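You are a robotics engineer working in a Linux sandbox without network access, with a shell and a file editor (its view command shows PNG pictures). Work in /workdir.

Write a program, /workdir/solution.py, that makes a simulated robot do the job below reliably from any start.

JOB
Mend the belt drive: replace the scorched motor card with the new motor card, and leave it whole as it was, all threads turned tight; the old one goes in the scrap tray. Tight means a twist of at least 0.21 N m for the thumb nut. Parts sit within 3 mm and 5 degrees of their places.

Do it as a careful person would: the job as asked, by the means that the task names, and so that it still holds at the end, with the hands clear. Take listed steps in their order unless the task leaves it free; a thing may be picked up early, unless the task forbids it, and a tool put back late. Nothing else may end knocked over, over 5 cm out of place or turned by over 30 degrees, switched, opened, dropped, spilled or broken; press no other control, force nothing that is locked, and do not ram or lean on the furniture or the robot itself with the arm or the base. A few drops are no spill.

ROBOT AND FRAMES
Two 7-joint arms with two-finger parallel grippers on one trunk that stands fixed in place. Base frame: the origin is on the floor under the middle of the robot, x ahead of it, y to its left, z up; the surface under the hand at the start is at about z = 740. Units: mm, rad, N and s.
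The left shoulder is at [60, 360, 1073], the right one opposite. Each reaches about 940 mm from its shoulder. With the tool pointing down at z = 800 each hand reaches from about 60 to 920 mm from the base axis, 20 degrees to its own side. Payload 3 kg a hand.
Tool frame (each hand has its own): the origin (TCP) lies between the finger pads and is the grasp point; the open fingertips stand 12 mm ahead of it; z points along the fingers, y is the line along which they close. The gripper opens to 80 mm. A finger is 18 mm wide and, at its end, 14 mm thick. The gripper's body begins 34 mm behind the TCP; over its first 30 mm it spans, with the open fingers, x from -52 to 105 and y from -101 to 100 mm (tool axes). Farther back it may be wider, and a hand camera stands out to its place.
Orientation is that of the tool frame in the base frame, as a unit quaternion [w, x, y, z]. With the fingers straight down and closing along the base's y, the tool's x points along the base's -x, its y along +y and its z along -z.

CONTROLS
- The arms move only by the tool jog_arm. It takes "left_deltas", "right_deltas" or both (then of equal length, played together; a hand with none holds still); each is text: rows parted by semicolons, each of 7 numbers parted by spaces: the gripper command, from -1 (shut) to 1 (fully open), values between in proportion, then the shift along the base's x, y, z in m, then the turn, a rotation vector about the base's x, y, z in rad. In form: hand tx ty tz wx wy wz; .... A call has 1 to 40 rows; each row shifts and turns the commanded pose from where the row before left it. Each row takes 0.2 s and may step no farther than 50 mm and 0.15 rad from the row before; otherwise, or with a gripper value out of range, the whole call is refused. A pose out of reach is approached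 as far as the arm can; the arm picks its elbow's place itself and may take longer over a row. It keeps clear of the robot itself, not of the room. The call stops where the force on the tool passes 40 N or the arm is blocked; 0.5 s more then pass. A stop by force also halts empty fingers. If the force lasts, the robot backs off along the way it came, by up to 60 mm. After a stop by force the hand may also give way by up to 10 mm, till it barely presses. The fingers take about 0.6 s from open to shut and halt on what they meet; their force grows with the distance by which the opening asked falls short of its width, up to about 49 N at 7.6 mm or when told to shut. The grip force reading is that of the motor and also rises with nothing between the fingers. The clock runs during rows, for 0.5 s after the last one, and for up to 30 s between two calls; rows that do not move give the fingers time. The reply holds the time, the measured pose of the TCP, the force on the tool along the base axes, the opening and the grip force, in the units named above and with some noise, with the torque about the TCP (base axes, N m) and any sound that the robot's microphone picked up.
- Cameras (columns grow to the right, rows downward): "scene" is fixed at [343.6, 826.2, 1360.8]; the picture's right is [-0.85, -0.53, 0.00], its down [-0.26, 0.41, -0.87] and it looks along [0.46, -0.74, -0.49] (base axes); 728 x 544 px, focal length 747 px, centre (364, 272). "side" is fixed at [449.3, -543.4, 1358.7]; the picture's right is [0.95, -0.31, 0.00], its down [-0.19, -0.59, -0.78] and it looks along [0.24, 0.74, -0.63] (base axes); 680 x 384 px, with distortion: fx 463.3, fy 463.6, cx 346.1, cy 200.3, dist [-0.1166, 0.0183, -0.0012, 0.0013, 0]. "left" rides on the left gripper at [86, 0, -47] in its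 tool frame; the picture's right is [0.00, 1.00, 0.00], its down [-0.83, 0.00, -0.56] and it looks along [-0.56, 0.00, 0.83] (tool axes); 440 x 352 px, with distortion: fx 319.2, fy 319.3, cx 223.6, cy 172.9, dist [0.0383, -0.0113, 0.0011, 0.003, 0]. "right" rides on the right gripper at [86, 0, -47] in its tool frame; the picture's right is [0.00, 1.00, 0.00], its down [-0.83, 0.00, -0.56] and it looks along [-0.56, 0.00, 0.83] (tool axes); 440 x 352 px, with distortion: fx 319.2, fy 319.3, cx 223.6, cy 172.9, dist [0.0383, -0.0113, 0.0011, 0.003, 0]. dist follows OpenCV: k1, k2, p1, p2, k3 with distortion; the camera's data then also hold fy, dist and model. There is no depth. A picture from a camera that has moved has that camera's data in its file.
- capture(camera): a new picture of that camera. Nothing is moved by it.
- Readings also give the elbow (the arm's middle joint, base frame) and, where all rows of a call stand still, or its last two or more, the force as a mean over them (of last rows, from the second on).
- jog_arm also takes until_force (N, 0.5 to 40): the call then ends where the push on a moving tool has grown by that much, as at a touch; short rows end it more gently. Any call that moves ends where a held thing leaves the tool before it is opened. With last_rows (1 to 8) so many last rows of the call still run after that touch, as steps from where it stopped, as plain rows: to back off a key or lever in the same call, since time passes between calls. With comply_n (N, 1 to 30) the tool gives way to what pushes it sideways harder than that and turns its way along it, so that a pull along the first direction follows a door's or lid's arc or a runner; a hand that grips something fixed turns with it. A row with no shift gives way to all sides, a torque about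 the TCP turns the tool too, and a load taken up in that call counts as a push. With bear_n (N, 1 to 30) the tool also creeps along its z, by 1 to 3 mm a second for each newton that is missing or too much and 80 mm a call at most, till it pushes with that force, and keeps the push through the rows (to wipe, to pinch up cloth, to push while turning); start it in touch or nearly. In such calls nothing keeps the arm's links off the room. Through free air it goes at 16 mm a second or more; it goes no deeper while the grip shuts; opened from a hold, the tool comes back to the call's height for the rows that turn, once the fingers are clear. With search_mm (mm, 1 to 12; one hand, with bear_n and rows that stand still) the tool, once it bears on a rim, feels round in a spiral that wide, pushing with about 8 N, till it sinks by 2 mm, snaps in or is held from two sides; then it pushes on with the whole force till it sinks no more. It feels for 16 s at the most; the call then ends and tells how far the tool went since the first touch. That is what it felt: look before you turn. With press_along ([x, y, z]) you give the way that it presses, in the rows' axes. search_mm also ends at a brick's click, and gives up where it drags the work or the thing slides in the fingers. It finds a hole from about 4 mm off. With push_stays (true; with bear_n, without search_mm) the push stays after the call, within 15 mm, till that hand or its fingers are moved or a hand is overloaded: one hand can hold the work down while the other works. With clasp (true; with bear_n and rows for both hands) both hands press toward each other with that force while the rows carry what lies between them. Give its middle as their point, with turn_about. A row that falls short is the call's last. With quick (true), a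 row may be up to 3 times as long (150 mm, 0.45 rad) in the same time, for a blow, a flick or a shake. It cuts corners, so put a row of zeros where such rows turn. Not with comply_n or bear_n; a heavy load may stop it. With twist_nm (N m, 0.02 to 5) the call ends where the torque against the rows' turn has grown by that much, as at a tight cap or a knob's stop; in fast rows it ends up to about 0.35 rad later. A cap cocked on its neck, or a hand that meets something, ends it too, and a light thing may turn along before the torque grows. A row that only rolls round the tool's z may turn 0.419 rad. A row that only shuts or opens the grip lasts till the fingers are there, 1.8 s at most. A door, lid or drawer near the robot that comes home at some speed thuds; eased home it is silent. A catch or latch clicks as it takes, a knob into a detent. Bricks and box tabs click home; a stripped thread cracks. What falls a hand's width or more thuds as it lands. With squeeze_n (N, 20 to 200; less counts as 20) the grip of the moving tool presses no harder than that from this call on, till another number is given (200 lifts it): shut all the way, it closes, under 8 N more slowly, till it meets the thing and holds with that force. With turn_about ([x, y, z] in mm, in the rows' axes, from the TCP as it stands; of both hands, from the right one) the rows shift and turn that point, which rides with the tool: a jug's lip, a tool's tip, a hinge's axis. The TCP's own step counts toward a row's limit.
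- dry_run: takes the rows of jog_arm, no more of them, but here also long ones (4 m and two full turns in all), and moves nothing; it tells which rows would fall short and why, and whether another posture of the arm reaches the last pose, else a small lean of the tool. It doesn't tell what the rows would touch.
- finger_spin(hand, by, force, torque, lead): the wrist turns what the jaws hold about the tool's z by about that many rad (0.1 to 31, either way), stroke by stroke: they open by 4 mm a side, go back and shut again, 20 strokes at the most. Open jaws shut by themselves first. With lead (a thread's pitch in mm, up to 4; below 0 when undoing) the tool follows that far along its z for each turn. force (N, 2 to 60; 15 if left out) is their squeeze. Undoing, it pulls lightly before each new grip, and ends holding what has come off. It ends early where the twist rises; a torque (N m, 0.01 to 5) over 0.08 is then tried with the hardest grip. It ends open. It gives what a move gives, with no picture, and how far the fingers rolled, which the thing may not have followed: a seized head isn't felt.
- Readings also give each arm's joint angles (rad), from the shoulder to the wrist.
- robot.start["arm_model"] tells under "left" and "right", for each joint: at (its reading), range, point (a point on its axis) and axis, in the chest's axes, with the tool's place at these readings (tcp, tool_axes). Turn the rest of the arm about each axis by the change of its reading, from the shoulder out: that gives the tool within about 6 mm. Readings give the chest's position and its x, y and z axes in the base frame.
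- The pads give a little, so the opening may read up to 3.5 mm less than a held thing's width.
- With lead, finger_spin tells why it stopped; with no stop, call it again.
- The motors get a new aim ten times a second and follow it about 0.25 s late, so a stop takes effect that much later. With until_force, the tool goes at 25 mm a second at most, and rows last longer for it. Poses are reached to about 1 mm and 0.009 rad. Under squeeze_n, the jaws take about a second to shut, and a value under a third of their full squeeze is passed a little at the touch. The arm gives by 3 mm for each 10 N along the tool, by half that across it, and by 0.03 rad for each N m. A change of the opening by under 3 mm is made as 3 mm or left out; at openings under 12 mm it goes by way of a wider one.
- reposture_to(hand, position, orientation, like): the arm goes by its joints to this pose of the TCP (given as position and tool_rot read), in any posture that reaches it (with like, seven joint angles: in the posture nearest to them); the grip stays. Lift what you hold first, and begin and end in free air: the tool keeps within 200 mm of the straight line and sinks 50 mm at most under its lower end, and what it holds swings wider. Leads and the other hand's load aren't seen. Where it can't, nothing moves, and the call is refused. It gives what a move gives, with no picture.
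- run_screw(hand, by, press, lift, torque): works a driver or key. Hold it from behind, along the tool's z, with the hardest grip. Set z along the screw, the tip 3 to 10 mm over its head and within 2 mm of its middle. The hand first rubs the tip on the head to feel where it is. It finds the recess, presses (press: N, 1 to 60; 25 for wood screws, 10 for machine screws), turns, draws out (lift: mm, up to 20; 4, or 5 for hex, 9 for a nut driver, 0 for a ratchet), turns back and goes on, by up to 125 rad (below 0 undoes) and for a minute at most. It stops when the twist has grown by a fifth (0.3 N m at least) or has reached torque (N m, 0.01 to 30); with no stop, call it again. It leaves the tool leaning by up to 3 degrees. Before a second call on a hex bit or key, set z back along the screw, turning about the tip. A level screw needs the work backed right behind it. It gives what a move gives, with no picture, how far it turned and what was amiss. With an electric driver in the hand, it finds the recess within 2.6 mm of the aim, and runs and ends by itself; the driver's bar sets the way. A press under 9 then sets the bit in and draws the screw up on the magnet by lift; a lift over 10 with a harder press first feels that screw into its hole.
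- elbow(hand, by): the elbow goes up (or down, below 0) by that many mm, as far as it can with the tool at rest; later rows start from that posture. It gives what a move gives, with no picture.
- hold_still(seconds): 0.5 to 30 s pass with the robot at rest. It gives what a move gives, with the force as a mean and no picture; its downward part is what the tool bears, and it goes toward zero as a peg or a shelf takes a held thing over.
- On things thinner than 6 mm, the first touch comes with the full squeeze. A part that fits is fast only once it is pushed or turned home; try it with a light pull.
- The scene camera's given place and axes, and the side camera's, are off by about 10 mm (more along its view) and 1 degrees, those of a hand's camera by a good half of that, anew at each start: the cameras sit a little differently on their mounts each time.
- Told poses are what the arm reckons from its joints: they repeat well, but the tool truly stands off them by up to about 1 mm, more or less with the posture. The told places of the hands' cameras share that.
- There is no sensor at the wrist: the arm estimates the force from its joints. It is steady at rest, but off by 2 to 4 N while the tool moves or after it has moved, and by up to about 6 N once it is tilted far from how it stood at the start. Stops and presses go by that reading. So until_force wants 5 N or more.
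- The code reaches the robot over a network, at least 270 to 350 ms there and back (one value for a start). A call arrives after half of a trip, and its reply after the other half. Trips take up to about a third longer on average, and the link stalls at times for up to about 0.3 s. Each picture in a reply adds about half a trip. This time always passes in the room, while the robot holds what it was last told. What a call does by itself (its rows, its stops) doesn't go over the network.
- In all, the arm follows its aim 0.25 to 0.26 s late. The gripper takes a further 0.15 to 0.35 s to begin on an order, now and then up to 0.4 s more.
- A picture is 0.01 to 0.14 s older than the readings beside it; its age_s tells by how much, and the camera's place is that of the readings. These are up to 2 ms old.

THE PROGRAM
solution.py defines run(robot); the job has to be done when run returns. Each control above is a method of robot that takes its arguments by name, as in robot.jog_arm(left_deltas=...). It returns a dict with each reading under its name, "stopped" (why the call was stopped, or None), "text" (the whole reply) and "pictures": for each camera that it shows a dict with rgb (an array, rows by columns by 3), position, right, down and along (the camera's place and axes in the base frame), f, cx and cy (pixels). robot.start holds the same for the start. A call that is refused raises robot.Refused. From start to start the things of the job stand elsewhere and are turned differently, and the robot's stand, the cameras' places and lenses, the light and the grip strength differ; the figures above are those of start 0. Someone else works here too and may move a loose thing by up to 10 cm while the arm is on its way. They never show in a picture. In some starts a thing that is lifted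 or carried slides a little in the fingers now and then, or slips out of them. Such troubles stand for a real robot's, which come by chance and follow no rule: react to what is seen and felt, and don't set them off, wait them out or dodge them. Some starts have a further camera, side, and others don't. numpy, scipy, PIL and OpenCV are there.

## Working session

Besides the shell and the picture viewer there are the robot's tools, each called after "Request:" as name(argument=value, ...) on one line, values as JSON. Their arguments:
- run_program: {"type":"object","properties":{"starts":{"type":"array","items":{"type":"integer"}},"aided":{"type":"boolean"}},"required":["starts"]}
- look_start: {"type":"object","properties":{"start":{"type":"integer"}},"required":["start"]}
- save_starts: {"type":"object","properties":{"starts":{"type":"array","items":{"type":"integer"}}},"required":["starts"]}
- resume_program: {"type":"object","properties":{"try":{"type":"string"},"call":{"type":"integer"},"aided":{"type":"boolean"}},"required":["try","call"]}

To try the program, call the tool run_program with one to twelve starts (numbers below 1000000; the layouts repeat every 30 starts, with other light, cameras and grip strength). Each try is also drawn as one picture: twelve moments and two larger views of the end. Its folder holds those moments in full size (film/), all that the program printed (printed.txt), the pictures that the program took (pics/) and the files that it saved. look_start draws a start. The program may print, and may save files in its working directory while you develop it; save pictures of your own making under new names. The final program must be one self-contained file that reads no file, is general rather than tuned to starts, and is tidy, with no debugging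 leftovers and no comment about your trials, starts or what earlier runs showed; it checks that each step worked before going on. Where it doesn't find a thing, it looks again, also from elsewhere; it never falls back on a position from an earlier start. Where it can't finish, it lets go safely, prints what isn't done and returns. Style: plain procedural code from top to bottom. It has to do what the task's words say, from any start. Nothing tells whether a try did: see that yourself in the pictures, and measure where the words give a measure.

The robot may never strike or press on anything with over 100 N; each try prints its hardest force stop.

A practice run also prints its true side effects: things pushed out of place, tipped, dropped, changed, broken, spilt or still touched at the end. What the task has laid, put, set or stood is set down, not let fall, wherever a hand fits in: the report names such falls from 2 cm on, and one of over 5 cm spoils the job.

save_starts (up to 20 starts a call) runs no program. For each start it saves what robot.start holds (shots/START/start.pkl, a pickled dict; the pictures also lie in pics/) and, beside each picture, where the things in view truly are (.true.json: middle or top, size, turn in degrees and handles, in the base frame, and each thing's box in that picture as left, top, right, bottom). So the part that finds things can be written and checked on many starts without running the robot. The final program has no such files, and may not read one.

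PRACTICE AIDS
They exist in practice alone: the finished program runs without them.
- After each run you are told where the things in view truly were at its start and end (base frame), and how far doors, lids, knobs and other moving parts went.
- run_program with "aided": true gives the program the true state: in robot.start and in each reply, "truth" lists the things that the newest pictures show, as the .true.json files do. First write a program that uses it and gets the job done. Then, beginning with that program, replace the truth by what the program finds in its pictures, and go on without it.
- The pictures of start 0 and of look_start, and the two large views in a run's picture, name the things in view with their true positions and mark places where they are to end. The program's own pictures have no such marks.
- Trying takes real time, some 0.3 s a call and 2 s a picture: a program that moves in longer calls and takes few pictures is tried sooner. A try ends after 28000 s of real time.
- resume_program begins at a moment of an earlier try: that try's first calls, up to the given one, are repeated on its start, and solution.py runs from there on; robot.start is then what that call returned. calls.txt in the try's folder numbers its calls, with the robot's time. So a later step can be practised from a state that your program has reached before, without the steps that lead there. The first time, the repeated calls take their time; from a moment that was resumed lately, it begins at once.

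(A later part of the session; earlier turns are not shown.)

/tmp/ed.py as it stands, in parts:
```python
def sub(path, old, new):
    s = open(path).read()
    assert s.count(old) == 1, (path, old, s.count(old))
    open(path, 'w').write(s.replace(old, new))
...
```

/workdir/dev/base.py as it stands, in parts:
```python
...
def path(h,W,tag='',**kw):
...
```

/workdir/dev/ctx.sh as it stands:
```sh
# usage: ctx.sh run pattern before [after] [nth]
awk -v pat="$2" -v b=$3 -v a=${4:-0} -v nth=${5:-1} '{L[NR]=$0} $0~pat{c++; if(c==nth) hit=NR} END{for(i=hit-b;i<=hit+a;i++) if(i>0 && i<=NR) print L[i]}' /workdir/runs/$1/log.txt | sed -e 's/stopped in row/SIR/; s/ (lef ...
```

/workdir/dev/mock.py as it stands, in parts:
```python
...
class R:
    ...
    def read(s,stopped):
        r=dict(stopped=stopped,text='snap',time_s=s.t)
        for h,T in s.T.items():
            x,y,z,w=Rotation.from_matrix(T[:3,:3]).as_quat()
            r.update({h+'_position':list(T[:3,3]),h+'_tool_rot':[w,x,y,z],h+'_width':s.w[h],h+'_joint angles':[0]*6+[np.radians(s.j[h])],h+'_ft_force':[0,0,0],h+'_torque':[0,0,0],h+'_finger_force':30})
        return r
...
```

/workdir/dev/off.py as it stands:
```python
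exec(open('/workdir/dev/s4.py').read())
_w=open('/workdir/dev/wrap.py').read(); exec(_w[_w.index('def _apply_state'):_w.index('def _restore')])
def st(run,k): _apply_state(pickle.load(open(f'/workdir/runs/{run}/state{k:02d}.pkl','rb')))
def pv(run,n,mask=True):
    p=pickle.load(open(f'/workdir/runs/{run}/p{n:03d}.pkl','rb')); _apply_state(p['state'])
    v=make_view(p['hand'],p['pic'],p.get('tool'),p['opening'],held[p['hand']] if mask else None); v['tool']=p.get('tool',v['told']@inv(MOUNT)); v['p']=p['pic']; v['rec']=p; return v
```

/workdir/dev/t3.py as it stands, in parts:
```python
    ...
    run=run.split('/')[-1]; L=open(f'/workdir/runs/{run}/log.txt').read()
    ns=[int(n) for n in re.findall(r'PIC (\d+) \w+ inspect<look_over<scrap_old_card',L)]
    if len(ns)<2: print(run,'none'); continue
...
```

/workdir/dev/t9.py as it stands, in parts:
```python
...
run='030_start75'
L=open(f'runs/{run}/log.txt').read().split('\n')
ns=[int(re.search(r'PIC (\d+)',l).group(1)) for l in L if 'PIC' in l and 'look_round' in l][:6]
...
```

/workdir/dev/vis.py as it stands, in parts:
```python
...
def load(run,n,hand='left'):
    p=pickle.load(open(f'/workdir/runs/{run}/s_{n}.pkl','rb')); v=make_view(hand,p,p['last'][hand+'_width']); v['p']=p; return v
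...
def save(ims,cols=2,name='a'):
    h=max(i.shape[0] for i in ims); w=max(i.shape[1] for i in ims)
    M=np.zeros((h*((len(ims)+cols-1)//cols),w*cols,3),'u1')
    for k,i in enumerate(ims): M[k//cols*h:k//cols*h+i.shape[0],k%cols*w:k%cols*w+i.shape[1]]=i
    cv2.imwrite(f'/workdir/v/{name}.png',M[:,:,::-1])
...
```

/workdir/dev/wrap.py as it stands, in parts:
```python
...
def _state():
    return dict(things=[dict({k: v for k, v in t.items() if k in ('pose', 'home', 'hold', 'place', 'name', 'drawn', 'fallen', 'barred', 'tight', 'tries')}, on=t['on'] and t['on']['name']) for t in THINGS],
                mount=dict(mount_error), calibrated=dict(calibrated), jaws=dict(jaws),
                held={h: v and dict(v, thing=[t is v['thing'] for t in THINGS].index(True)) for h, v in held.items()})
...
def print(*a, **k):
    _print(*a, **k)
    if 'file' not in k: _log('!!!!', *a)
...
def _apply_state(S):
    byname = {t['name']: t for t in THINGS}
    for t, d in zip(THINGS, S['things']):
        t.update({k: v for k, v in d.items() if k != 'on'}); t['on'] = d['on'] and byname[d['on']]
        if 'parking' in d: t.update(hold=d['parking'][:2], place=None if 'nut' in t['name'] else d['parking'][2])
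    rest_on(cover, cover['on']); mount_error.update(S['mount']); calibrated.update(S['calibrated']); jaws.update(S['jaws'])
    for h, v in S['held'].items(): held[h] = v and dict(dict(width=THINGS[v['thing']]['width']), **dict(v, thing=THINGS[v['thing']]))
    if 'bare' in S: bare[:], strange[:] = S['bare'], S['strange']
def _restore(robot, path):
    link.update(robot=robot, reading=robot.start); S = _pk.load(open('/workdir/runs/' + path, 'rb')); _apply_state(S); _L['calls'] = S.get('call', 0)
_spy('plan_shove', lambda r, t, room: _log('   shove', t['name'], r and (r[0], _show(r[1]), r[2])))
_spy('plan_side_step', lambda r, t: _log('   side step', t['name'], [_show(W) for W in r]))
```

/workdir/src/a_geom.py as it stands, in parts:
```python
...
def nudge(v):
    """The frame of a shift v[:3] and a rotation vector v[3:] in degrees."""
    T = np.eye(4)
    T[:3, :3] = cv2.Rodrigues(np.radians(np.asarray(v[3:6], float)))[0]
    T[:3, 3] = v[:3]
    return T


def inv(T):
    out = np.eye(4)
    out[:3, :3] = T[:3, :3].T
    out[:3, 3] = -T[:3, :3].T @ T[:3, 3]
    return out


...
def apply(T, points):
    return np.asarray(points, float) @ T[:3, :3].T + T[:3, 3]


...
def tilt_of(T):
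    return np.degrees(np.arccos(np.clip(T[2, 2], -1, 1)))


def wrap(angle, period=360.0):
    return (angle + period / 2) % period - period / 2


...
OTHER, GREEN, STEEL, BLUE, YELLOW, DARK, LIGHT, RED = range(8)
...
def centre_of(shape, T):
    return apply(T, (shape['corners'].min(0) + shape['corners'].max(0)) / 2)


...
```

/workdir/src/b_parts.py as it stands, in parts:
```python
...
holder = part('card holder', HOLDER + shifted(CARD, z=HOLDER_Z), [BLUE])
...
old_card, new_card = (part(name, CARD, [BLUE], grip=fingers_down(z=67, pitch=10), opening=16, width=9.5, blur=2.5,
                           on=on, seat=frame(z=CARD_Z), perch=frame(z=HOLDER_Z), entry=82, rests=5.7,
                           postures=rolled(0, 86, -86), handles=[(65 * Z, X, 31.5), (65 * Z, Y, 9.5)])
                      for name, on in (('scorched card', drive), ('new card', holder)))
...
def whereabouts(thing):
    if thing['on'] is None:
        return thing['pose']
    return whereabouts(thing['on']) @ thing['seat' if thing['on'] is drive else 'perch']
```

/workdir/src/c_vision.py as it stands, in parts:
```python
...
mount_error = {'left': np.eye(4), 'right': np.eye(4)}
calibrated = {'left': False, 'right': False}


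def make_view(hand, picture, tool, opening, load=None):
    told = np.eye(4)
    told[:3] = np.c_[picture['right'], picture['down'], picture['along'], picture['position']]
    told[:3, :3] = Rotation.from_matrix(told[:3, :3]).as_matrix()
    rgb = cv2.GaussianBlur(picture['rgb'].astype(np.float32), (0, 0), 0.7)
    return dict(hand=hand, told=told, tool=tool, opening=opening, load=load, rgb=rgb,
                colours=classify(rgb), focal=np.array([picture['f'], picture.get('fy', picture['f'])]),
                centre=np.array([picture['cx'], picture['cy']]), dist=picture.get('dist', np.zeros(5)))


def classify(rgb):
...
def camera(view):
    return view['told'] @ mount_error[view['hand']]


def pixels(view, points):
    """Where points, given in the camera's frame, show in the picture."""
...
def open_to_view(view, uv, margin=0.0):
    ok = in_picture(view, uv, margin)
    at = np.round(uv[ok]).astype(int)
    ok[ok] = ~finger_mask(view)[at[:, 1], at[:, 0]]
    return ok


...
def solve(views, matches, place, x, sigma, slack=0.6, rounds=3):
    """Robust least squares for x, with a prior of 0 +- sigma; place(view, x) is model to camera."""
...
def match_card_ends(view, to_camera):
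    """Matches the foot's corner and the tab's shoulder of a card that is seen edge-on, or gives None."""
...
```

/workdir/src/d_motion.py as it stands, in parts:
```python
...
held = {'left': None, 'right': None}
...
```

View /workdir/v/a.png

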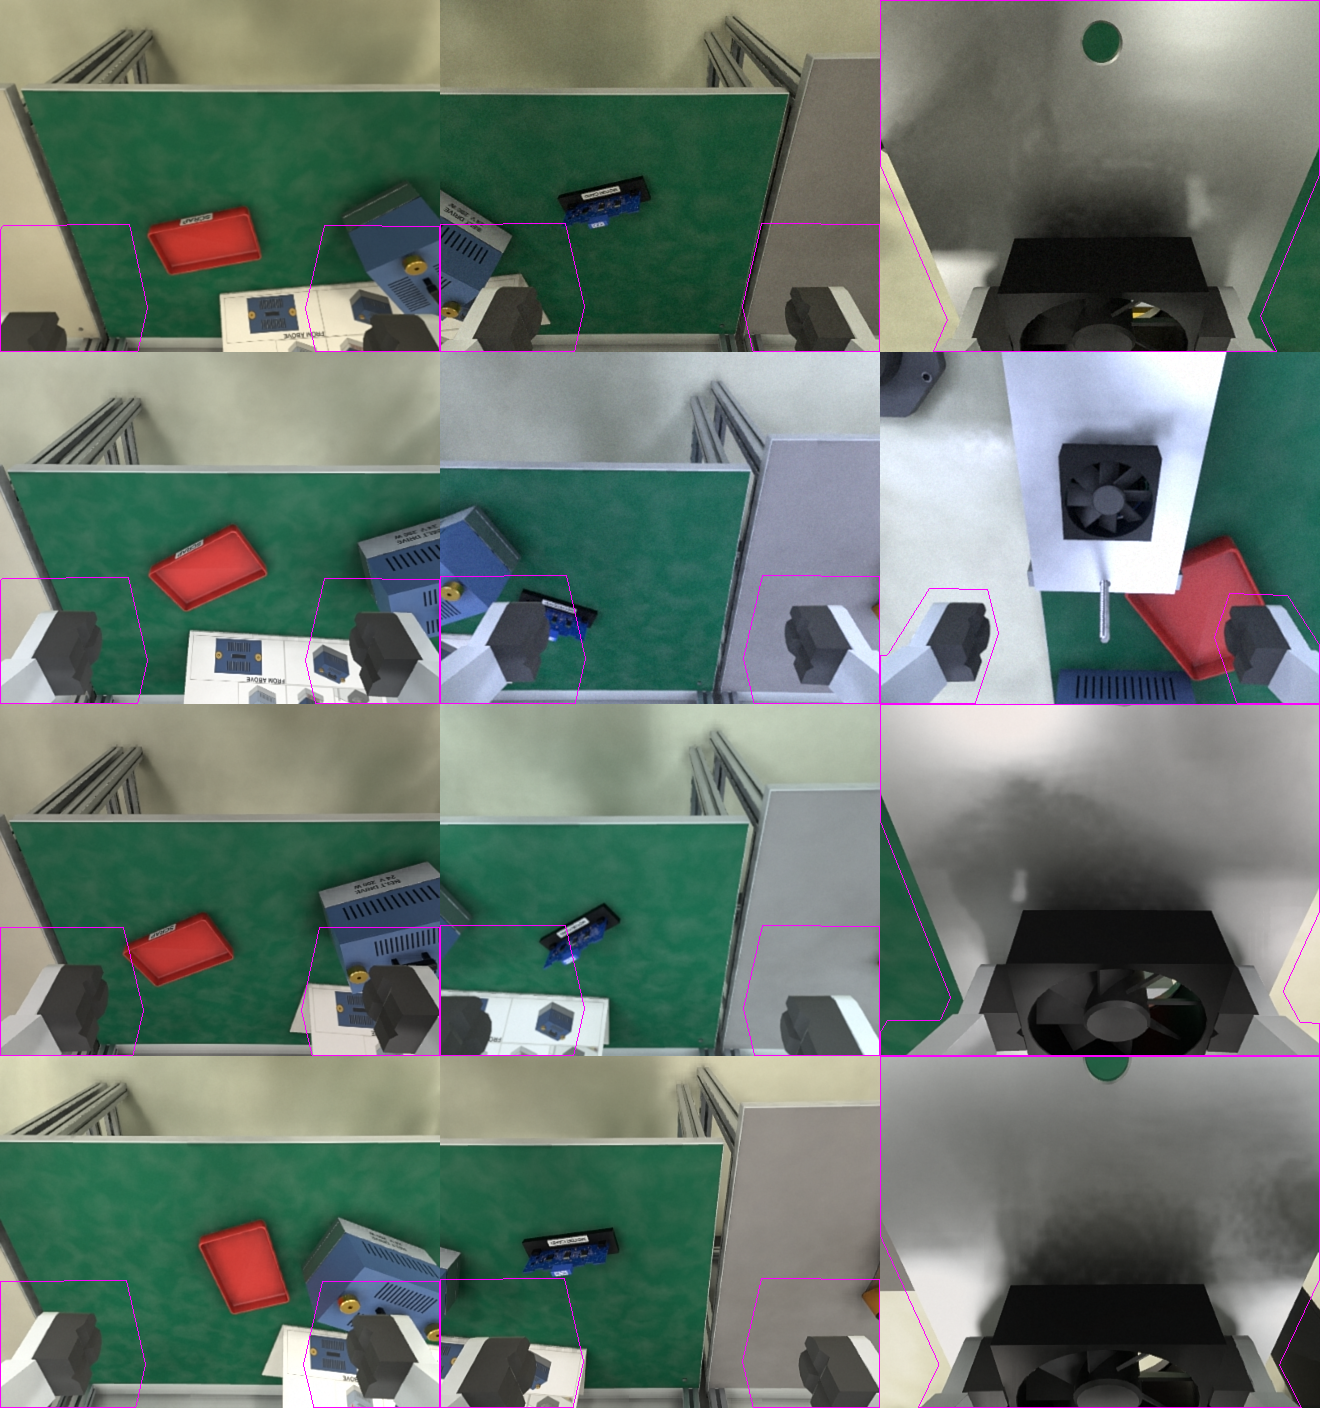

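```bash
cd /workdir; python - <<'E'
exec(open('/workdir/dev/off.py').read())
import glob
rows=[]
done=set()
for d in sorted(glob.glob('/workdir/runs/0[23]*')):
    s=d.split('start')[1]
    if s in done: continue
    try: P=[pickle.load(open(f'{d}/p{n:03d}.pkl','rb')) for n in (1,2)]
    except: continue
    if 'survey' not in P[0]['who']: continue
    done.add(s)
    for p in P:
        rgb=cv2.GaussianBlur(p['pic']['rgb'].astype('f4'),(0,0),1.5).reshape(-1,3)
        lo,hi=rgb.min(1),rgb.max(1)
        pale=(lo>0.65*hi)&(hi>90)&(hi<245)
        c=np.median(rgb[pale]/rgb[pale][:,1:2],0)
        g=(rgb[:,1]>1.5*rgb[:,0])&(rgb[:,1]>1.1*rgb[:,2])&(hi>30)
        m=np.median(rgb[g],0)
        rows.append((int(s),p['hand'][0],c[0],c[2],m[0]/m[1],m[2]/m[1],m[1]))
A=np.array([r[2:] for r in rows]); print(len(A)); print(np.percentile(A,[0,5,50,95,100],axis=0)); print(np.corrcoef(A.T))
for r in rows:
    if r[0] in (72,74,77,82): print(r[:2],np.array(r[2:]))
E
```

```text
80
[[  0.94   0.79   0.34   0.65  66.36]
 [  0.95   0.82   0.36   0.67  74.64]
 [  0.99   0.89   0.38   0.72  92.28]
 [  1.05   0.98   0.42   0.76 111.75]
 [  1.1    1.07   0.45   0.87 128.36]]
[[ 1.   -0.4   0.76 -0.66 -0.06]
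 [-0.4   1.   -0.45  0.68  0.06]
 [ 0.76 -0.45  1.   -0.48  0.46]
 [-0.66  0.68 -0.48  1.    0.18]
 [-0.06  0.06  0.46  0.18  1.  ]]
(72, 'r') [ 1.02  0.8   0.41  0.66 89.71]
(72, 'l') [ 1.02  0.85  0.37  0.65 73.68]
(74, 'r') [  0.98   0.89   0.39   0.75 102.3 ]
(74, 'l') [ 0.95  1.07  0.36  0.87 96.75]
(77, 'r') [ 1.01  0.86  0.39  0.71 88.31]
(77, 'l') [  0.94   0.94   0.37   0.76 104.89]
(82, 'r') [ 1.01  0.85  0.36  0.71 78.76]
(82, 'l') [ 0.97  0.87  0.34  0.73 73.14]
```

```bash
cd /workdir; cp -r src dev/src_bak8; cat /tmp/ed.py; cat dev/build.sh; head -c 1500 dev/s3.py; python - <<'E'
exec(open('/tmp/ed.py').read())
sub('/workdir/src/c_vision.py',"""calibrated = {'left': False, 'right': False}

""","""calibrated = {'left': False, 'right': False}
MAT = np.array([0.38, 1.0, 0.72])
white_balance = {}

""")
sub('/workdir/src/c_vision.py',"""    rgb = cv2.GaussianBlur(picture['rgb'].astype(np.float32), (0, 0), 0.7)
    return dict(""","""    rgb = cv2.GaussianBlur(picture['rgb'].astype(np.float32), (0, 0), 0.7)
    if hand not in white_balance:  # a camera's first picture is of the bench, whose green mat shows its colour cast
        mat = np.median(np.r_[rgb[classify(rgb) == GREEN], [MAT] * 1000], 0)
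        white_balance[hand] = (MAT * mat[1] / mat).astype(np.float32)
    rgb *= white_balance[hand]
    return dict(""")
E
```

```text
def sub(path, old, new):
    s = open(path).read()
    assert s.count(old) == 1, (path, old, s.count(old))
    open(path, 'w').write(s.replace(old, new))
def between(path, a, b, new):
    s = open(path).read()
    i = s.index(a); j = s.index(b, i) if b else len(s)
    open(path, 'w').write(s[:i] + new + s[j:])
cd /workdir; cat src/[a-h]_*.py dev/wrap.py "$@" > solution.py; python -c "exec(open('solution.py').read())"
exec(open('/workdir/dev/s1.py').read())
Mc=model(CLOSED); Mh=model(HOLDER+shifted(CARD,z=5)); Mt=model(TRAY)
def tr(s):
    T={}
    for f in glob.glob(f'/workdir/shots/{s%30}/pics/*.true.json'):
        for t in json.load(open(f))['things']: T[t['name']]=t
    return T
def err(T,t,per=180):
    c=t.get('centre',t.get('top')); return '%5.1f %5.1f %5.1f'%(T[0,3]-c[0],T[1,3]-c[1],wrap(yaw_of(T)-t['yaw'],per)) if T is not None else 'None'
def seek(views,M,cols,z,area,per=180):
    best=None,-1
    for v in views:
        for p in blobs(v,cols,z,area)[:2]:
            T,q=search(v,M,[frame(p[0],p[1],TABLE,a) for a in range(-180,-180+per,15)],40)
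            if q>best[1]: best=T,q
    return best
if sys.argv[0].endswith('s3.py'):
  for s in (31,32,33,34,35,37,38,41,42,51,52,59):
    run=f'013_start{s}'; t=tr(s)
    for h in SIDE: mount_error[h]=np.eye(4); calibrated[h]=False
    V=[lp(run,n) for n in (1,2,3,4)]
    t0=time.time()
    D,q=seek(V,Mc,[STEEL],840,9000); t1=time.time()
    H,qh=seek(V,Mh,[BLUE],780,1500)
    Y,qt=seek(V,Mt,[RED],752,6000)
    print(s,'drive',err(D,t['drive chassis']),'%.2f'%q,'| holder',err(H,t['motor card']),'%.2f'%qh,'| tray',err(Y,t['scrap']),'%.2f'%qt,'%.1fs'%(t1-t0))
    C=[lp(run,n) for n in (5,6,7)]
    Ps=[]
    for v in C:
        P,q=search(v,Mc,[D],30); P,q2=fit_free([v],Mc,P); Ps.append(P); print('   %.2f %.2f'%(q,q2),end='')
    D2,q=calibrate(C,Mc,Ps); h=C[0]['hand']; calibrated[h]=True
    print('  cal',h,show(mount_error[h]),'%.2f'%q,er
```

```bash
cd /workdir; python - <<'E'
exec(open('/tmp/ed.py').read())
sub('/workdir/src/c_vision.py',"""        mat = np.median(np.r_[rgb[classify(rgb) == GREEN], [MAT] * 1000], 0)
""","""        mat = rgb[classify(rgb) == GREEN].sum(0, float) + MAT
""")
sub('/workdir/dev/wrap.py',"mount=dict(mount_error),","mount=dict(mount_error), wb=dict(white_balance),")
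sub('/workdir/dev/wrap.py',"    if 'bare' in S:","    white_balance.update(S.get('wb', {}))\n    if 'bare' in S:")
sub('/workdir/dev/wrap.py',"_L['calls'] = S.get('call', 0)","""_L['calls'] = S.get('call', 0)
    for n in (1, 2):
        p = _pk.load(open('/workdir/runs/' + path.split('/')[0] + '/p%03d.pkl' % n, 'rb')); make_view(p['hand'], p['pic'], p['tool'], 80)""")
sub('/workdir/dev/off.py',"def pv(run,n,mask=True):\n","""_wb={}
def wb(run):
    s=run.split('start')[1]
    if s not in _wb:
        white_balance.clear()
        for d in sorted(glob.glob(f'/workdir/runs/*_start{s}'))[::-1]:
            try: P=[pickle.load(open(f'{d}/p{n:03d}.pkl','rb')) for n in (1,2)]
            except Exception: continue
            if 'survey' in P[0].get('who',''):
                for p in P: make_view(p['hand'],p['pic'],None,80)
                break
        _wb[s]=dict(white_balance)
    white_balance.update(_wb[s])
def pv(run,n,mask=True):
    wb(run)
""")
E
head -c 600 dev/s1.py; cat > dev/t12.py <<'E'
exec(open('/workdir/dev/off.py').read())
items=pickle.load(open('/workdir/dev/carditems.pkl','rb'))
cnt={}; bad=[]
for run,n,l in items:
    if run<'020': continue
    cnt[run]=cnt.get(run,0)+1
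    if cnt[run]>7: continue
    try: v=pv(run,n,False)
    except Exception as e: continue
    hand=v['hand']; hold=held[hand]
    if not hold or 'grip' not in hold: continue
    def place(view,x): return inv(camera(view)) @ view['tool'] @ nudge(x) @ inv(hold['grip'])
    m=match_card_ends(v,place(v,np.zeros(6)))
    s=solve([v],[m],place,np.zeros(6),np.array([1,.01,10,.01,1,.01])) if m else None
    t=[t for t in v['rec']['truth'] or [] if t['name']==('motor card' if 'new' in l else 'scorched motor card')]
    T=v['tool']@nudge(s if m else np.zeros(6))@inv(hold['grip'])
    e=(centre_of(hold['thing']['shape'],T)-t[0]['centre']) if t else np.zeros(3)
    flag= m is None or np.abs(s).max()>2
    if flag: print(run,n,l[6:14],s if m is None else s[[0,2,4]].round(1),'err',e.round(1),'tilt %.1f'%tilt_of(T),t and t[0]['tilt'])
    bad.append(flag)
print(len(bad),sum(bad))
print({k:{h:w.round(2) for h,w in v.items()} for k,v in list(_wb.items())[-8:]})
E
python dev/t12.py
```

```text
exec(open('/workdir/dev/vis.py').read())
def lp(run,n):
    p=pickle.load(open(f'/workdir/runs/{run}/p{n:03d}.pkl','rb')); v=make_view(p['hand'],p['pic'],p['opening']); v['p']=p['pic']; v['rec']=p; return v
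PAL=np.array([[128,0,128],[0,200,0],[90,130,200],[0,0,255],[255,255,0],[30,30,30],[230,230,230],[255,0,0]],'u1')
if __name__=='__main__' and sys.argv[0].endswith('s1.py'):
    ims=[]
    for s in sys.argv[1:]:
        for n in (1,2,3,4):
            v=lp(f'013_start{s}',n); ims.append(v['p']['rgb'])
    save(ims,4)
021_start46 35 scorched [-0.2 -2.3 -0.3] err [ 0.8 -0.6  1.4] tilt 0.7 0
021_start47 60 new card [ 0.2 10.3  0.1] err [-1.4  0.3  1.1] tilt 0.6 0
021_start47 61 new card [ 0.2 10.3  0.1] err [-1.1  0.2  1.9] tilt 0.6 0
022_start43 36 scorched [-0.7 10.5 -1.1] err [-1.5 -1.   0.5] tilt 1.2 1
022_start43 38 scorched [-0.8 15.3 -1.4] err [-2.1 -0.4  0.6] tilt 1.3 0
027_start43 38 scorched [-2.1  2.  -3.1] err [ 1.7  1.2 -2.3] tilt 2.8 1
027_start57 46 scorched [-0.6  9.4 -1.1] err [ 0.7 -1.9  2.1] tilt 1.2 1
027_start57 48 scorched [-0.8  8.2 -1.3] err [-0.5 -2.   2.9] tilt 11.6 10
030_start74 49 new card [-1.3  1.8 -2. ] err [ 0.4  2.7 -2. ] tilt 6.0 12
030_start74 50 new card [-1.3  1.4 -2. ] err [ 0.9  3.  -1.2] tilt 6.2 12
030_start74 51 new card [-1.6  2.1 -2.6] err [ 0.2  2.5 -1.7] tilt 6.7 12
204 11
{'76': {'right': array([0.99, 1.  , 0.97], dtype=float32), 'left': array([0.96, 1.  , 0.98], dtype=float32)}, '77': {'right': array([0.95, 1.  , 1.  ], dtype=float32), 'left': array([1.02, 1.  , 0.94], dtype=float32)}, '78': {'right': array([0.96, 1.  , 1.02], dtype=float32), 'left': array([0.97, 1.  , 1.  ], dtype=float32)}, '79': {'right': array([0.94, 1.  , 1.01], dtype=float32), 'left': array([0.97, 1.  , 1.01], dtype=float32)}, '80': {'right': array([0.95, 1.  , 0.93], dtype=float32), 'left': array([0.98, 1.  , 0.95], dtype=float32)}, '81': {'right': array([0.98, 1.  , 0.97], dtype=float32), 'left': array([1.  , 1.  , 0.96], dtype=float32)}, '82': {'right':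 array([1.03, 1.  , 1.02], dtype=float32), 'left': array([1.1 , 1.  , 0.99], dtype=float32)}, '83': {'right': array([0.98, 1.  , 0.94], dtype=float32), 'left': array([1.05, 1.  , 0.93], dtype=float32)}}
```

```bash
cd /workdir; python - <<'E'
exec(open('/workdir/dev/off.py').read())
import re
ims=[]
def rect(v,T,side):
    xs,zs=np.meshgrid(np.arange(-76,76,.33)*side,np.arange(78,-14,-.33))
    P=np.stack([xs,xs*0-side*1.1,zs],-1)
    uv=pixels(v,apply(inv(camera(v))@T,P)).astype('f4')
    return cv2.remap(v['p']['rgb'],uv,None,cv2.INTER_CUBIC)
# card in the holder, from whichever side was seen most squarely
for s in (72,73,76,78,79,81):
    run=f'030_start{s}'; best={1:(0,None),-1:(0,None)}
    for n in range(1,48):
        v=pv(run,n)
        if holder['pose'] is None or new_card['on'] is not holder or not calibrated[v['hand']]: continue
        T=whereabouts(new_card); e=apply(inv(T),camera(v)[:3,3])-[0,0,30]
        uv=pixels(v,apply(inv(camera(v))@T,[[-60,0,30],[60,0,30]]))
        if not open_to_view(v,uv).all(): continue
        side=-int(np.sign(e[1])); q=abs(e[1])/np.linalg.norm(e)**2
        if q>best[side][0]: best[side]=(q,rect(v,T,side))
    for side in (1,-1):
        im=best[side][1] if best[side][1] is not None else np.zeros((279,461,3),'u1'); cv2.putText(im,f'{s} {side}',(5,20),0,.7,(255,255,255),2); ims.append(im)
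save(ims,4)
E
```

```text
(no output)
```

View /workdir/v/a.png

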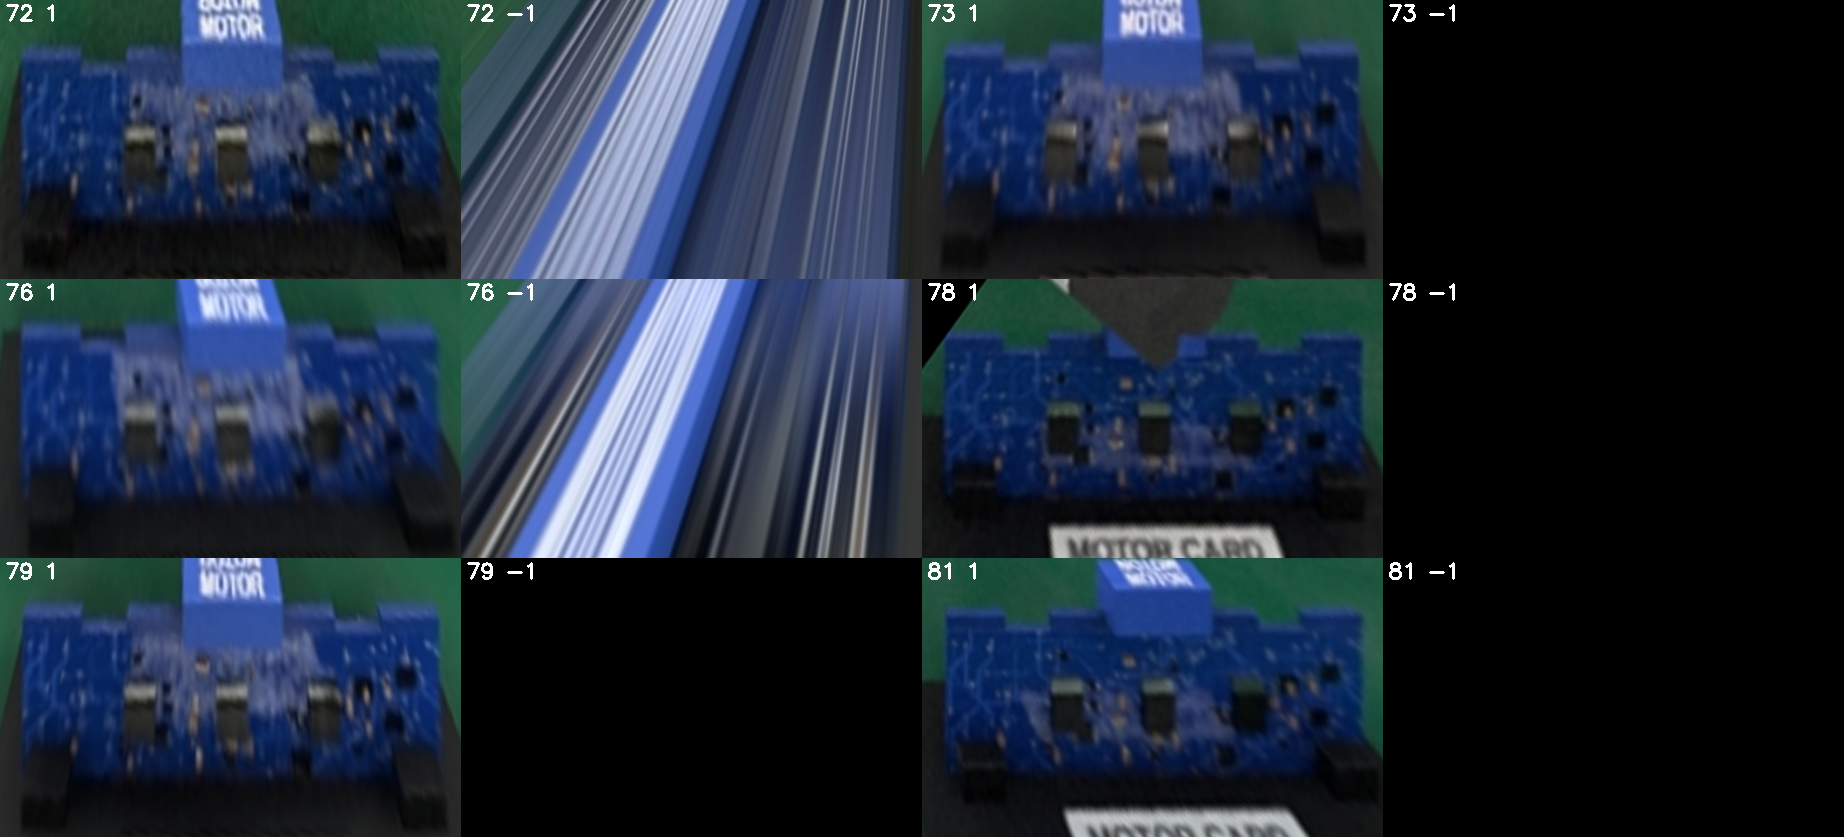

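```bash
cd /workdir; python - <<'E'
exec(open('/workdir/dev/off.py').read())
import re
ims=[]
for s in range(72,84):
    run=f'030_start{s}'; L=open(f'runs/{run}/log.txt').read()
    n=int(re.findall(r'PIC (\d+) \w+ inspect<look_over<scrap_old',L)[-1]); v=pv(run,n)
    t=[t for t in v['rec']['truth'] if 'scorched' in t['name']][0]
    u=pixels(v,apply(inv(camera(v)),t['centre'])).astype(int)
    im=cv2.getRectSubPix(v['p']['rgb'],(200,150),tuple(map(float,u))); im=cv2.resize(im,None,fx=2.2,fy=2.2,interpolation=cv2.INTER_CUBIC)
    cv2.putText(im,f"{s} {t['yaw']} {t['tilt']}",(5,20),0,.7,(255,255,255),2); ims.append(im)
save(ims,4); print(t)
E
```

```text
{'name': 'scorched motor card', 'centre': [800.0, -166.0, 747.0], 'size': [138.0, 10.0, 72.0], 'yaw': -107.0, 'tilt': 86, 'foot_top_z': [740.0, 755.0]}
```

View /workdir/v/a.png

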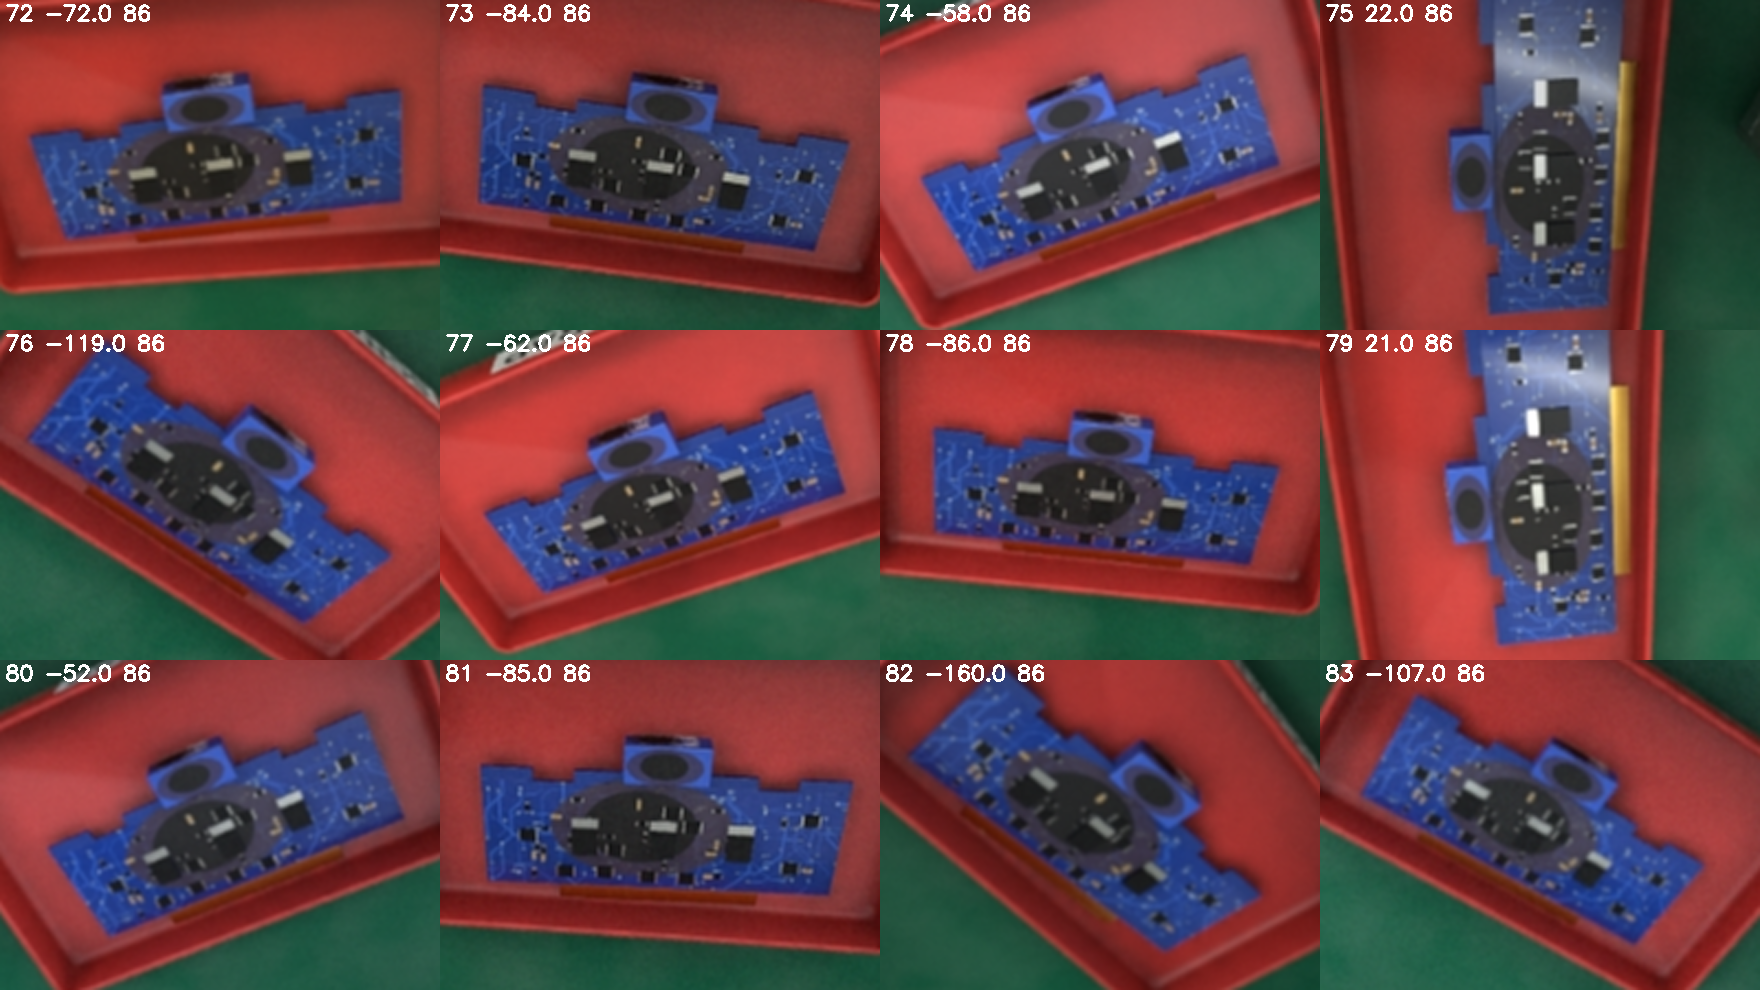

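```bash
cd /workdir; for f in runs/02[0-9]_*/log.txt runs/03*/log.txt; do grep -B1 'slipped out' $f | grep -v '^--' | paste - - | awk -v f=$(echo $f | cut -d/ -f2) '{print f, $0}' | sed -E 's/ e [-0-9].* w / w /; s/ j-?[0-9]+ .*!!!! Setback://' | cut -c1-150; done; sh dev/ctx.sh 030_start75 'slipped' 8 30 1 200
```

```text
021_start43 #93 274/569 l go<travel<lower [658.1, -8.8, 930.4] y7 l0 w 0.0 26.2 the thumb nut slipped out of the fingers.
021_start43 #133 382/701 l go<settle<lower [763.7, 71.9, 780.3] y-180 l0 w 0.0 26.8 the thumb nut slipped out of the fingers.
021_start43 #348 918/1328 l go<travel<lower [657.4, 319.0, 927.9] y-108 l8 w 0.0 27.4 the card comb slipped out of the fingers.
021_start43 #541 1379/1876 l go<lift<pick [630.9, 252.0, 926.7] y-90 l0 w 0.0 27.3 the cover slipped out of the fingers.
021_start44 #137 344/533 l go<settle<lower [815.1, 479.9, 803.1] y-180 l0 w 0.0 28.9 the thumb nut slipped out of the fingers.
021_start44 #154 389/570 l go<lift<pick [812.8, 478.9, 815.9] y-179 l0 w 0.0 27.6 the thumb nut slipped out of the fingers.
021_start47 #94 287/558 l go<travel<lower [675.0, -36.1, 929.9] y59 l0 w 0.0 32.3 the thumb nut slipped out of the fingers.
021_start47 #581 1376/2398 l go<settle<lower [816.6, 365.8, 838.0] y-56 l10 w 0.0 28.5 the new card slipped out of the fingers.
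022_start44 #108 310/492 l go<travel<lower [672.5, -13.0, 936.3] y64 l0 w 0.0 27.8 the thumb nut slipped out of the fingers.
022_start44 #162 468/682 l go<lift<rescue [644.1, 541.2, 844.7] y-88 l23 w 0.0 27.6 the thumb nut slipped out of the fingers.
022_start44 #197 571/790 l go<travel<lower [643.9, 366.3, 927.7] y-90 l47 w 0.0 28.8 the thumb nut slipped out of the fingers.
022_start44 #230 672/909 l feel<lift<rescue [667.1, 512.1, 781.7] y-137 l23 w 0.0 28.6 the thumb nut slipped out of the fingers.
022_start44 #265 776/1039 l go<lift<pick [692.6, 369.6, 819.0] y-171 l0 w 0.0 28.9 the thumb nut slipped out of the fingers.
022_start44 #439 1202/1549 l feel<lift<pick [841.3, 310.1, 865.6] y-114 l10 w 0.0 28.3 the new card slipped out of the fingers.
022_start47 #67 187/323 l go<travel<lower [787.5, 264.1, 934.8] y45 l0 w 0.0 31.7 the thumb nut slipped out of the fingers.
022_start56 #106 328/538 l go<travel<lower [741.4, 335.8, 934.8] y38 l0 w 0.0 30.4 the thumb nut slipped out of the fingers.
022_start57 #405 990/1311 l go<lift<pick [811.6, 330.7, 869.1] y-90 l0 w 42.7 0.0 the air filter slipped out of the fingers.
022_start58 #67 186/309 l go<travel<lower [636.4, 251.5, 935.6] y62 l0 w 0.0 29.6 the thumb nut slipped out of the fingers.
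027_start44 #192 497/752 l feel<sink<lower [800.0, 473.3, 773.5] y-91 l22 w 0.0 28.6 the card comb slipped out of the fingers.
027_start57 #168 440/764 l feel<lift<pick [631.3, 59.2, 878.8] y-90 l0 w 0.0 36.0 the fan plate slipped out of the fingers.
027_start58 #115 329/597 r feel<lift<pick [624.5, 79.7, 932.2] y91 l0 w 0.0 29.8 the cover slipped out of the fingers.
028_start65 #337 814/1505 l go<travel<lower [627.9, 195.1, 935.0] y-54 l1 w 34.0 0.1 the air filter slipped out of the fingers.
028_start71 #141 387/851 r go<travel<lower [679.3, -209.0, 934.9] y170 l1 w 29.5 0.5 the air filter slipped out of the fingers.
030_start72 #188 479/1130 l go<settle<lower [632.8, 583.4, 835.6] y90 l22 w 0.0 33.0 the card comb slipped out of the fingers.
030_start75 #230 584/1239 l go<lift<pick [835.1, 353.9, 977.3] y-87 l10 w 0.0 30.6 the new card slipped out of the fingers.
030_start77 #375 910/1832 l go<travel<lower [667.1, 219.4, 933.3] y-175 l21 w 0.0 33.6 the thumb nut slipped out of the fingers.
030_start78 #135 359/945 r go<travel<lower [630.8, -262.3, 935.6] y90 l1 w 40.3 0.1 the air filter slipped out of the fingers.
030_start78 #171 441/1081 l go<settle<lower [613.0, 479.7, 805.4] y-180 l22 w 0.0 31.2 the card comb slipped out of the fingers.
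030_start83 #266 673/1454 r go<lift<pick [624.6, -502.8, 894.6] y180 l22 w 0.0 31.2 the card comb slipped out of the fingers.
030_start83 #391 1007/1950 l go<lift<rescue [621.8, -166.8, 900.9] y-215 l0 w 0.0 31.1 the card comb slipped out of the fingers.
     TRUE card holder [836.0, 355.0, 752.0] -87.0 0 [740.0, 764.0]
#225 l go<descend<reach_for [835.9, 354.8, 871.2] y-87 l10 e -0.0 0.9 -0.8|-0.2 0.1 0.1 F 1 1 0 Tz 0.11 w 15.9 0.1 j-76 
#226 l go<settle<descend [835.7, 353.2, 834.3] y-87 l10 e -0.2 -0.7 0.3|0.3 -0.4 0.2 F 1 3 1 Tz 0.28 w 15.9 0.0 j-75 
#227 l feel<sink<descend [835.6, 353.1, 812.2] y-87 l10 e -0.1 -0.1 0.2|0.0 0.0 -0.0 F -0 1 0 Tz 0.34 w 15.9 0.1 j-74 
#228 l set_jaws<grasp<pick [835.6, 353.1, 812.5] y-87 l10 e 0.0 0.0 0.3|0.0 0.0 0.0 F -0 1 0 Tz 0.33 w 9.6 39.1 j-74 
   took new card (835.9 353.9 745.0|-86.9 0.0 0.0) [ 0.68  0.    0.63  0.   -0.3   0.  ]
#229 l feel<lift<pick [835.3, 353.0, 894.4] y-87 l10 e -0.3 -0.1 -0.1|0.0 0.0 -0.0 F 1 1 -1 Tz 0.06 w 9.6 38.8 j-76 
#230 l go<lift<pick [835.1, 353.9, 977.3] y-87 l10 e -0.2 0.9 -0.2|0.0 0.0 -0.0 F 0 0 -1 Tz -0.05 w 0.0 30.6 j-78 ['heard: thud', 'SIR 6: the held thing left the tool
!!!! Setback: the new card slipped out of the fingers.
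#231 l set_jaws<recover [835.1, 353.9, 977.3] y-87 l10 e 0.0 0.0 0.0|0.0 0.0 0.0 F 0 0 -1 Tz -0.05 w 9.9 0.1 j-78 
#232 l go<travel<look_round [780.4, 355.1, 1005.8] y-0 l10 e 0.2 0.0 -0.8|-0.1 -0.0 0.1 F 0 1 0 Tz 0.17 w 80.1 0.0 j1 
#233 PIC 46 left look_round<find_part<make_ready
#234 l go<travel<look_round [816.0, 303.5, 1007.2] y70 l10 e -0.1 0.4 0.6|0.1 -0.0 -0.1 F 1 1 -0 Tz 0.14 w 80.1 0.0 j68 
#235 PIC 47 left look_round<find_part<make_ready
#236 l go<travel<look_round [816.6, 406.1, 1007.0] y-70 l10 e -0.2 -0.5 0.4|0.2 -0.0 0.0 F 0 2 -0 Tz 0.2 w 80.1 0.2 j-67 
#237 PIC 48 left look_round<find_part<make_ready
   locate new card 3 3 0.71 (849.5 321.5 741.1|89.9 -0.0 -86.0)
     TRUE motor card [813.0, 324.0, 758.0] -90.0 110 [737.0, 778.0]
     TRUE scorched motor card [721.0, -95.0, 747.0] 22.0 86 [740.0, 755.0]
   rescue new card None
   shove new card ('left', '(787.9 411.1 754.5|-0.0 0.0 180.0)', array([ -0., -50.,   0.]))
#238 l go<travel<shove [788.4, 411.4, 844.2] y-180 l0 e 0.5 0.3 -0.3|0.2 0.1 0.1 F 1 2 0 Tz 0.17 w 0.0 29.5 j-171 
#239 l go<settle<shove [787.7, 410.9, 779.2] y-180 l0 e -0.2 -0.2 -0.3|-0.3 -0.0 0.2 F 1 1 1 Tz 0.12 w 0.0 29.3 j-171 
#240 l feel<sink<shove [787.8, 411.0, 755.2] y-180 l0 e 0.1 0.1 0.7|-0.0 -0.0 -0.0 F 1 2 1 Tz 0.1 w 0.0 28.9 j-171 
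#241 l shove<make_ready<fit_new_card [788.0, 360.6, 755.2] y-180 l0 e 0.2 -0.4 0.0|-0.0 -0.0 0.0 F -0 2 1 Tz 0.0 w 0.0 29.7 j-167 
#242 l go<shove<make_ready [787.6, 363.3, 795.1] y-180 l0 e -0.4 -0.3 -0.1|-0.0 -0.0 -0.0 F 0 2 -1 Tz 0.11 w 0.0 29.1 j-167 
#243 l go<travel<look_round [787.8, 364.6, 935.3] y-180 l0 e 0.2 1.3 0.3|0.0 -0.1 -0.1 F 0 0 -0 Tz -0.05 w 0.0 29.8 j-169 
#244 l go<travel<look_round [758.7, 276.5, 973.8] y-7 l10 e -0.0 -1.0 -0.3|-0.1 -0.1 -0.2 F -0 1 -1 Tz 0.12 w 79.8 0.0 j0 
#245 PIC 49 left look_round<find_part<make_ready
#246 l go<travel<look_round [788.6, 221.5, 973.7] y64 l10 e -0.1 -0.4 -0.4|0.2 0.1 0.3 F 0 2 0 Tz 0.02 w 79.8 0.1 j67 
#247 PIC 50 left look_round<find_part<make_ready
#248 l go<travel<look_round [801.0, 325.4, 974.6] y-77 l10 e 0.2 0.7 0.5|0.0 0.3 -0.4 F 0 2 -1 Tz 0.17 w 79.8 0.2 j-66 
#249 PIC 51 left look_round<find_part<make_ready
   locate new card 3 3 0.66 (828.5 264.2 758.8|75.9 -6.0 -101.4)
     TRUE motor card [794.0, 276.0, 755.0] -104.0 103 [733.0, 776.0]
     TRUE scorched motor card [721.0, -95.0, 747.0] 22.0 86 [740.0, 755.0]
   locate new card 3 8 0.59 (773.5 272.8 740.4|74.0 0.0 22.0)
     TRUE motor card [794.0, 276.0, 755.0] -104.0 103 [733.0, 776.0]
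     TRUE scorched motor card [721.0, -95.0, 747.0] 22.0 86 [740.0, 755.0]
```

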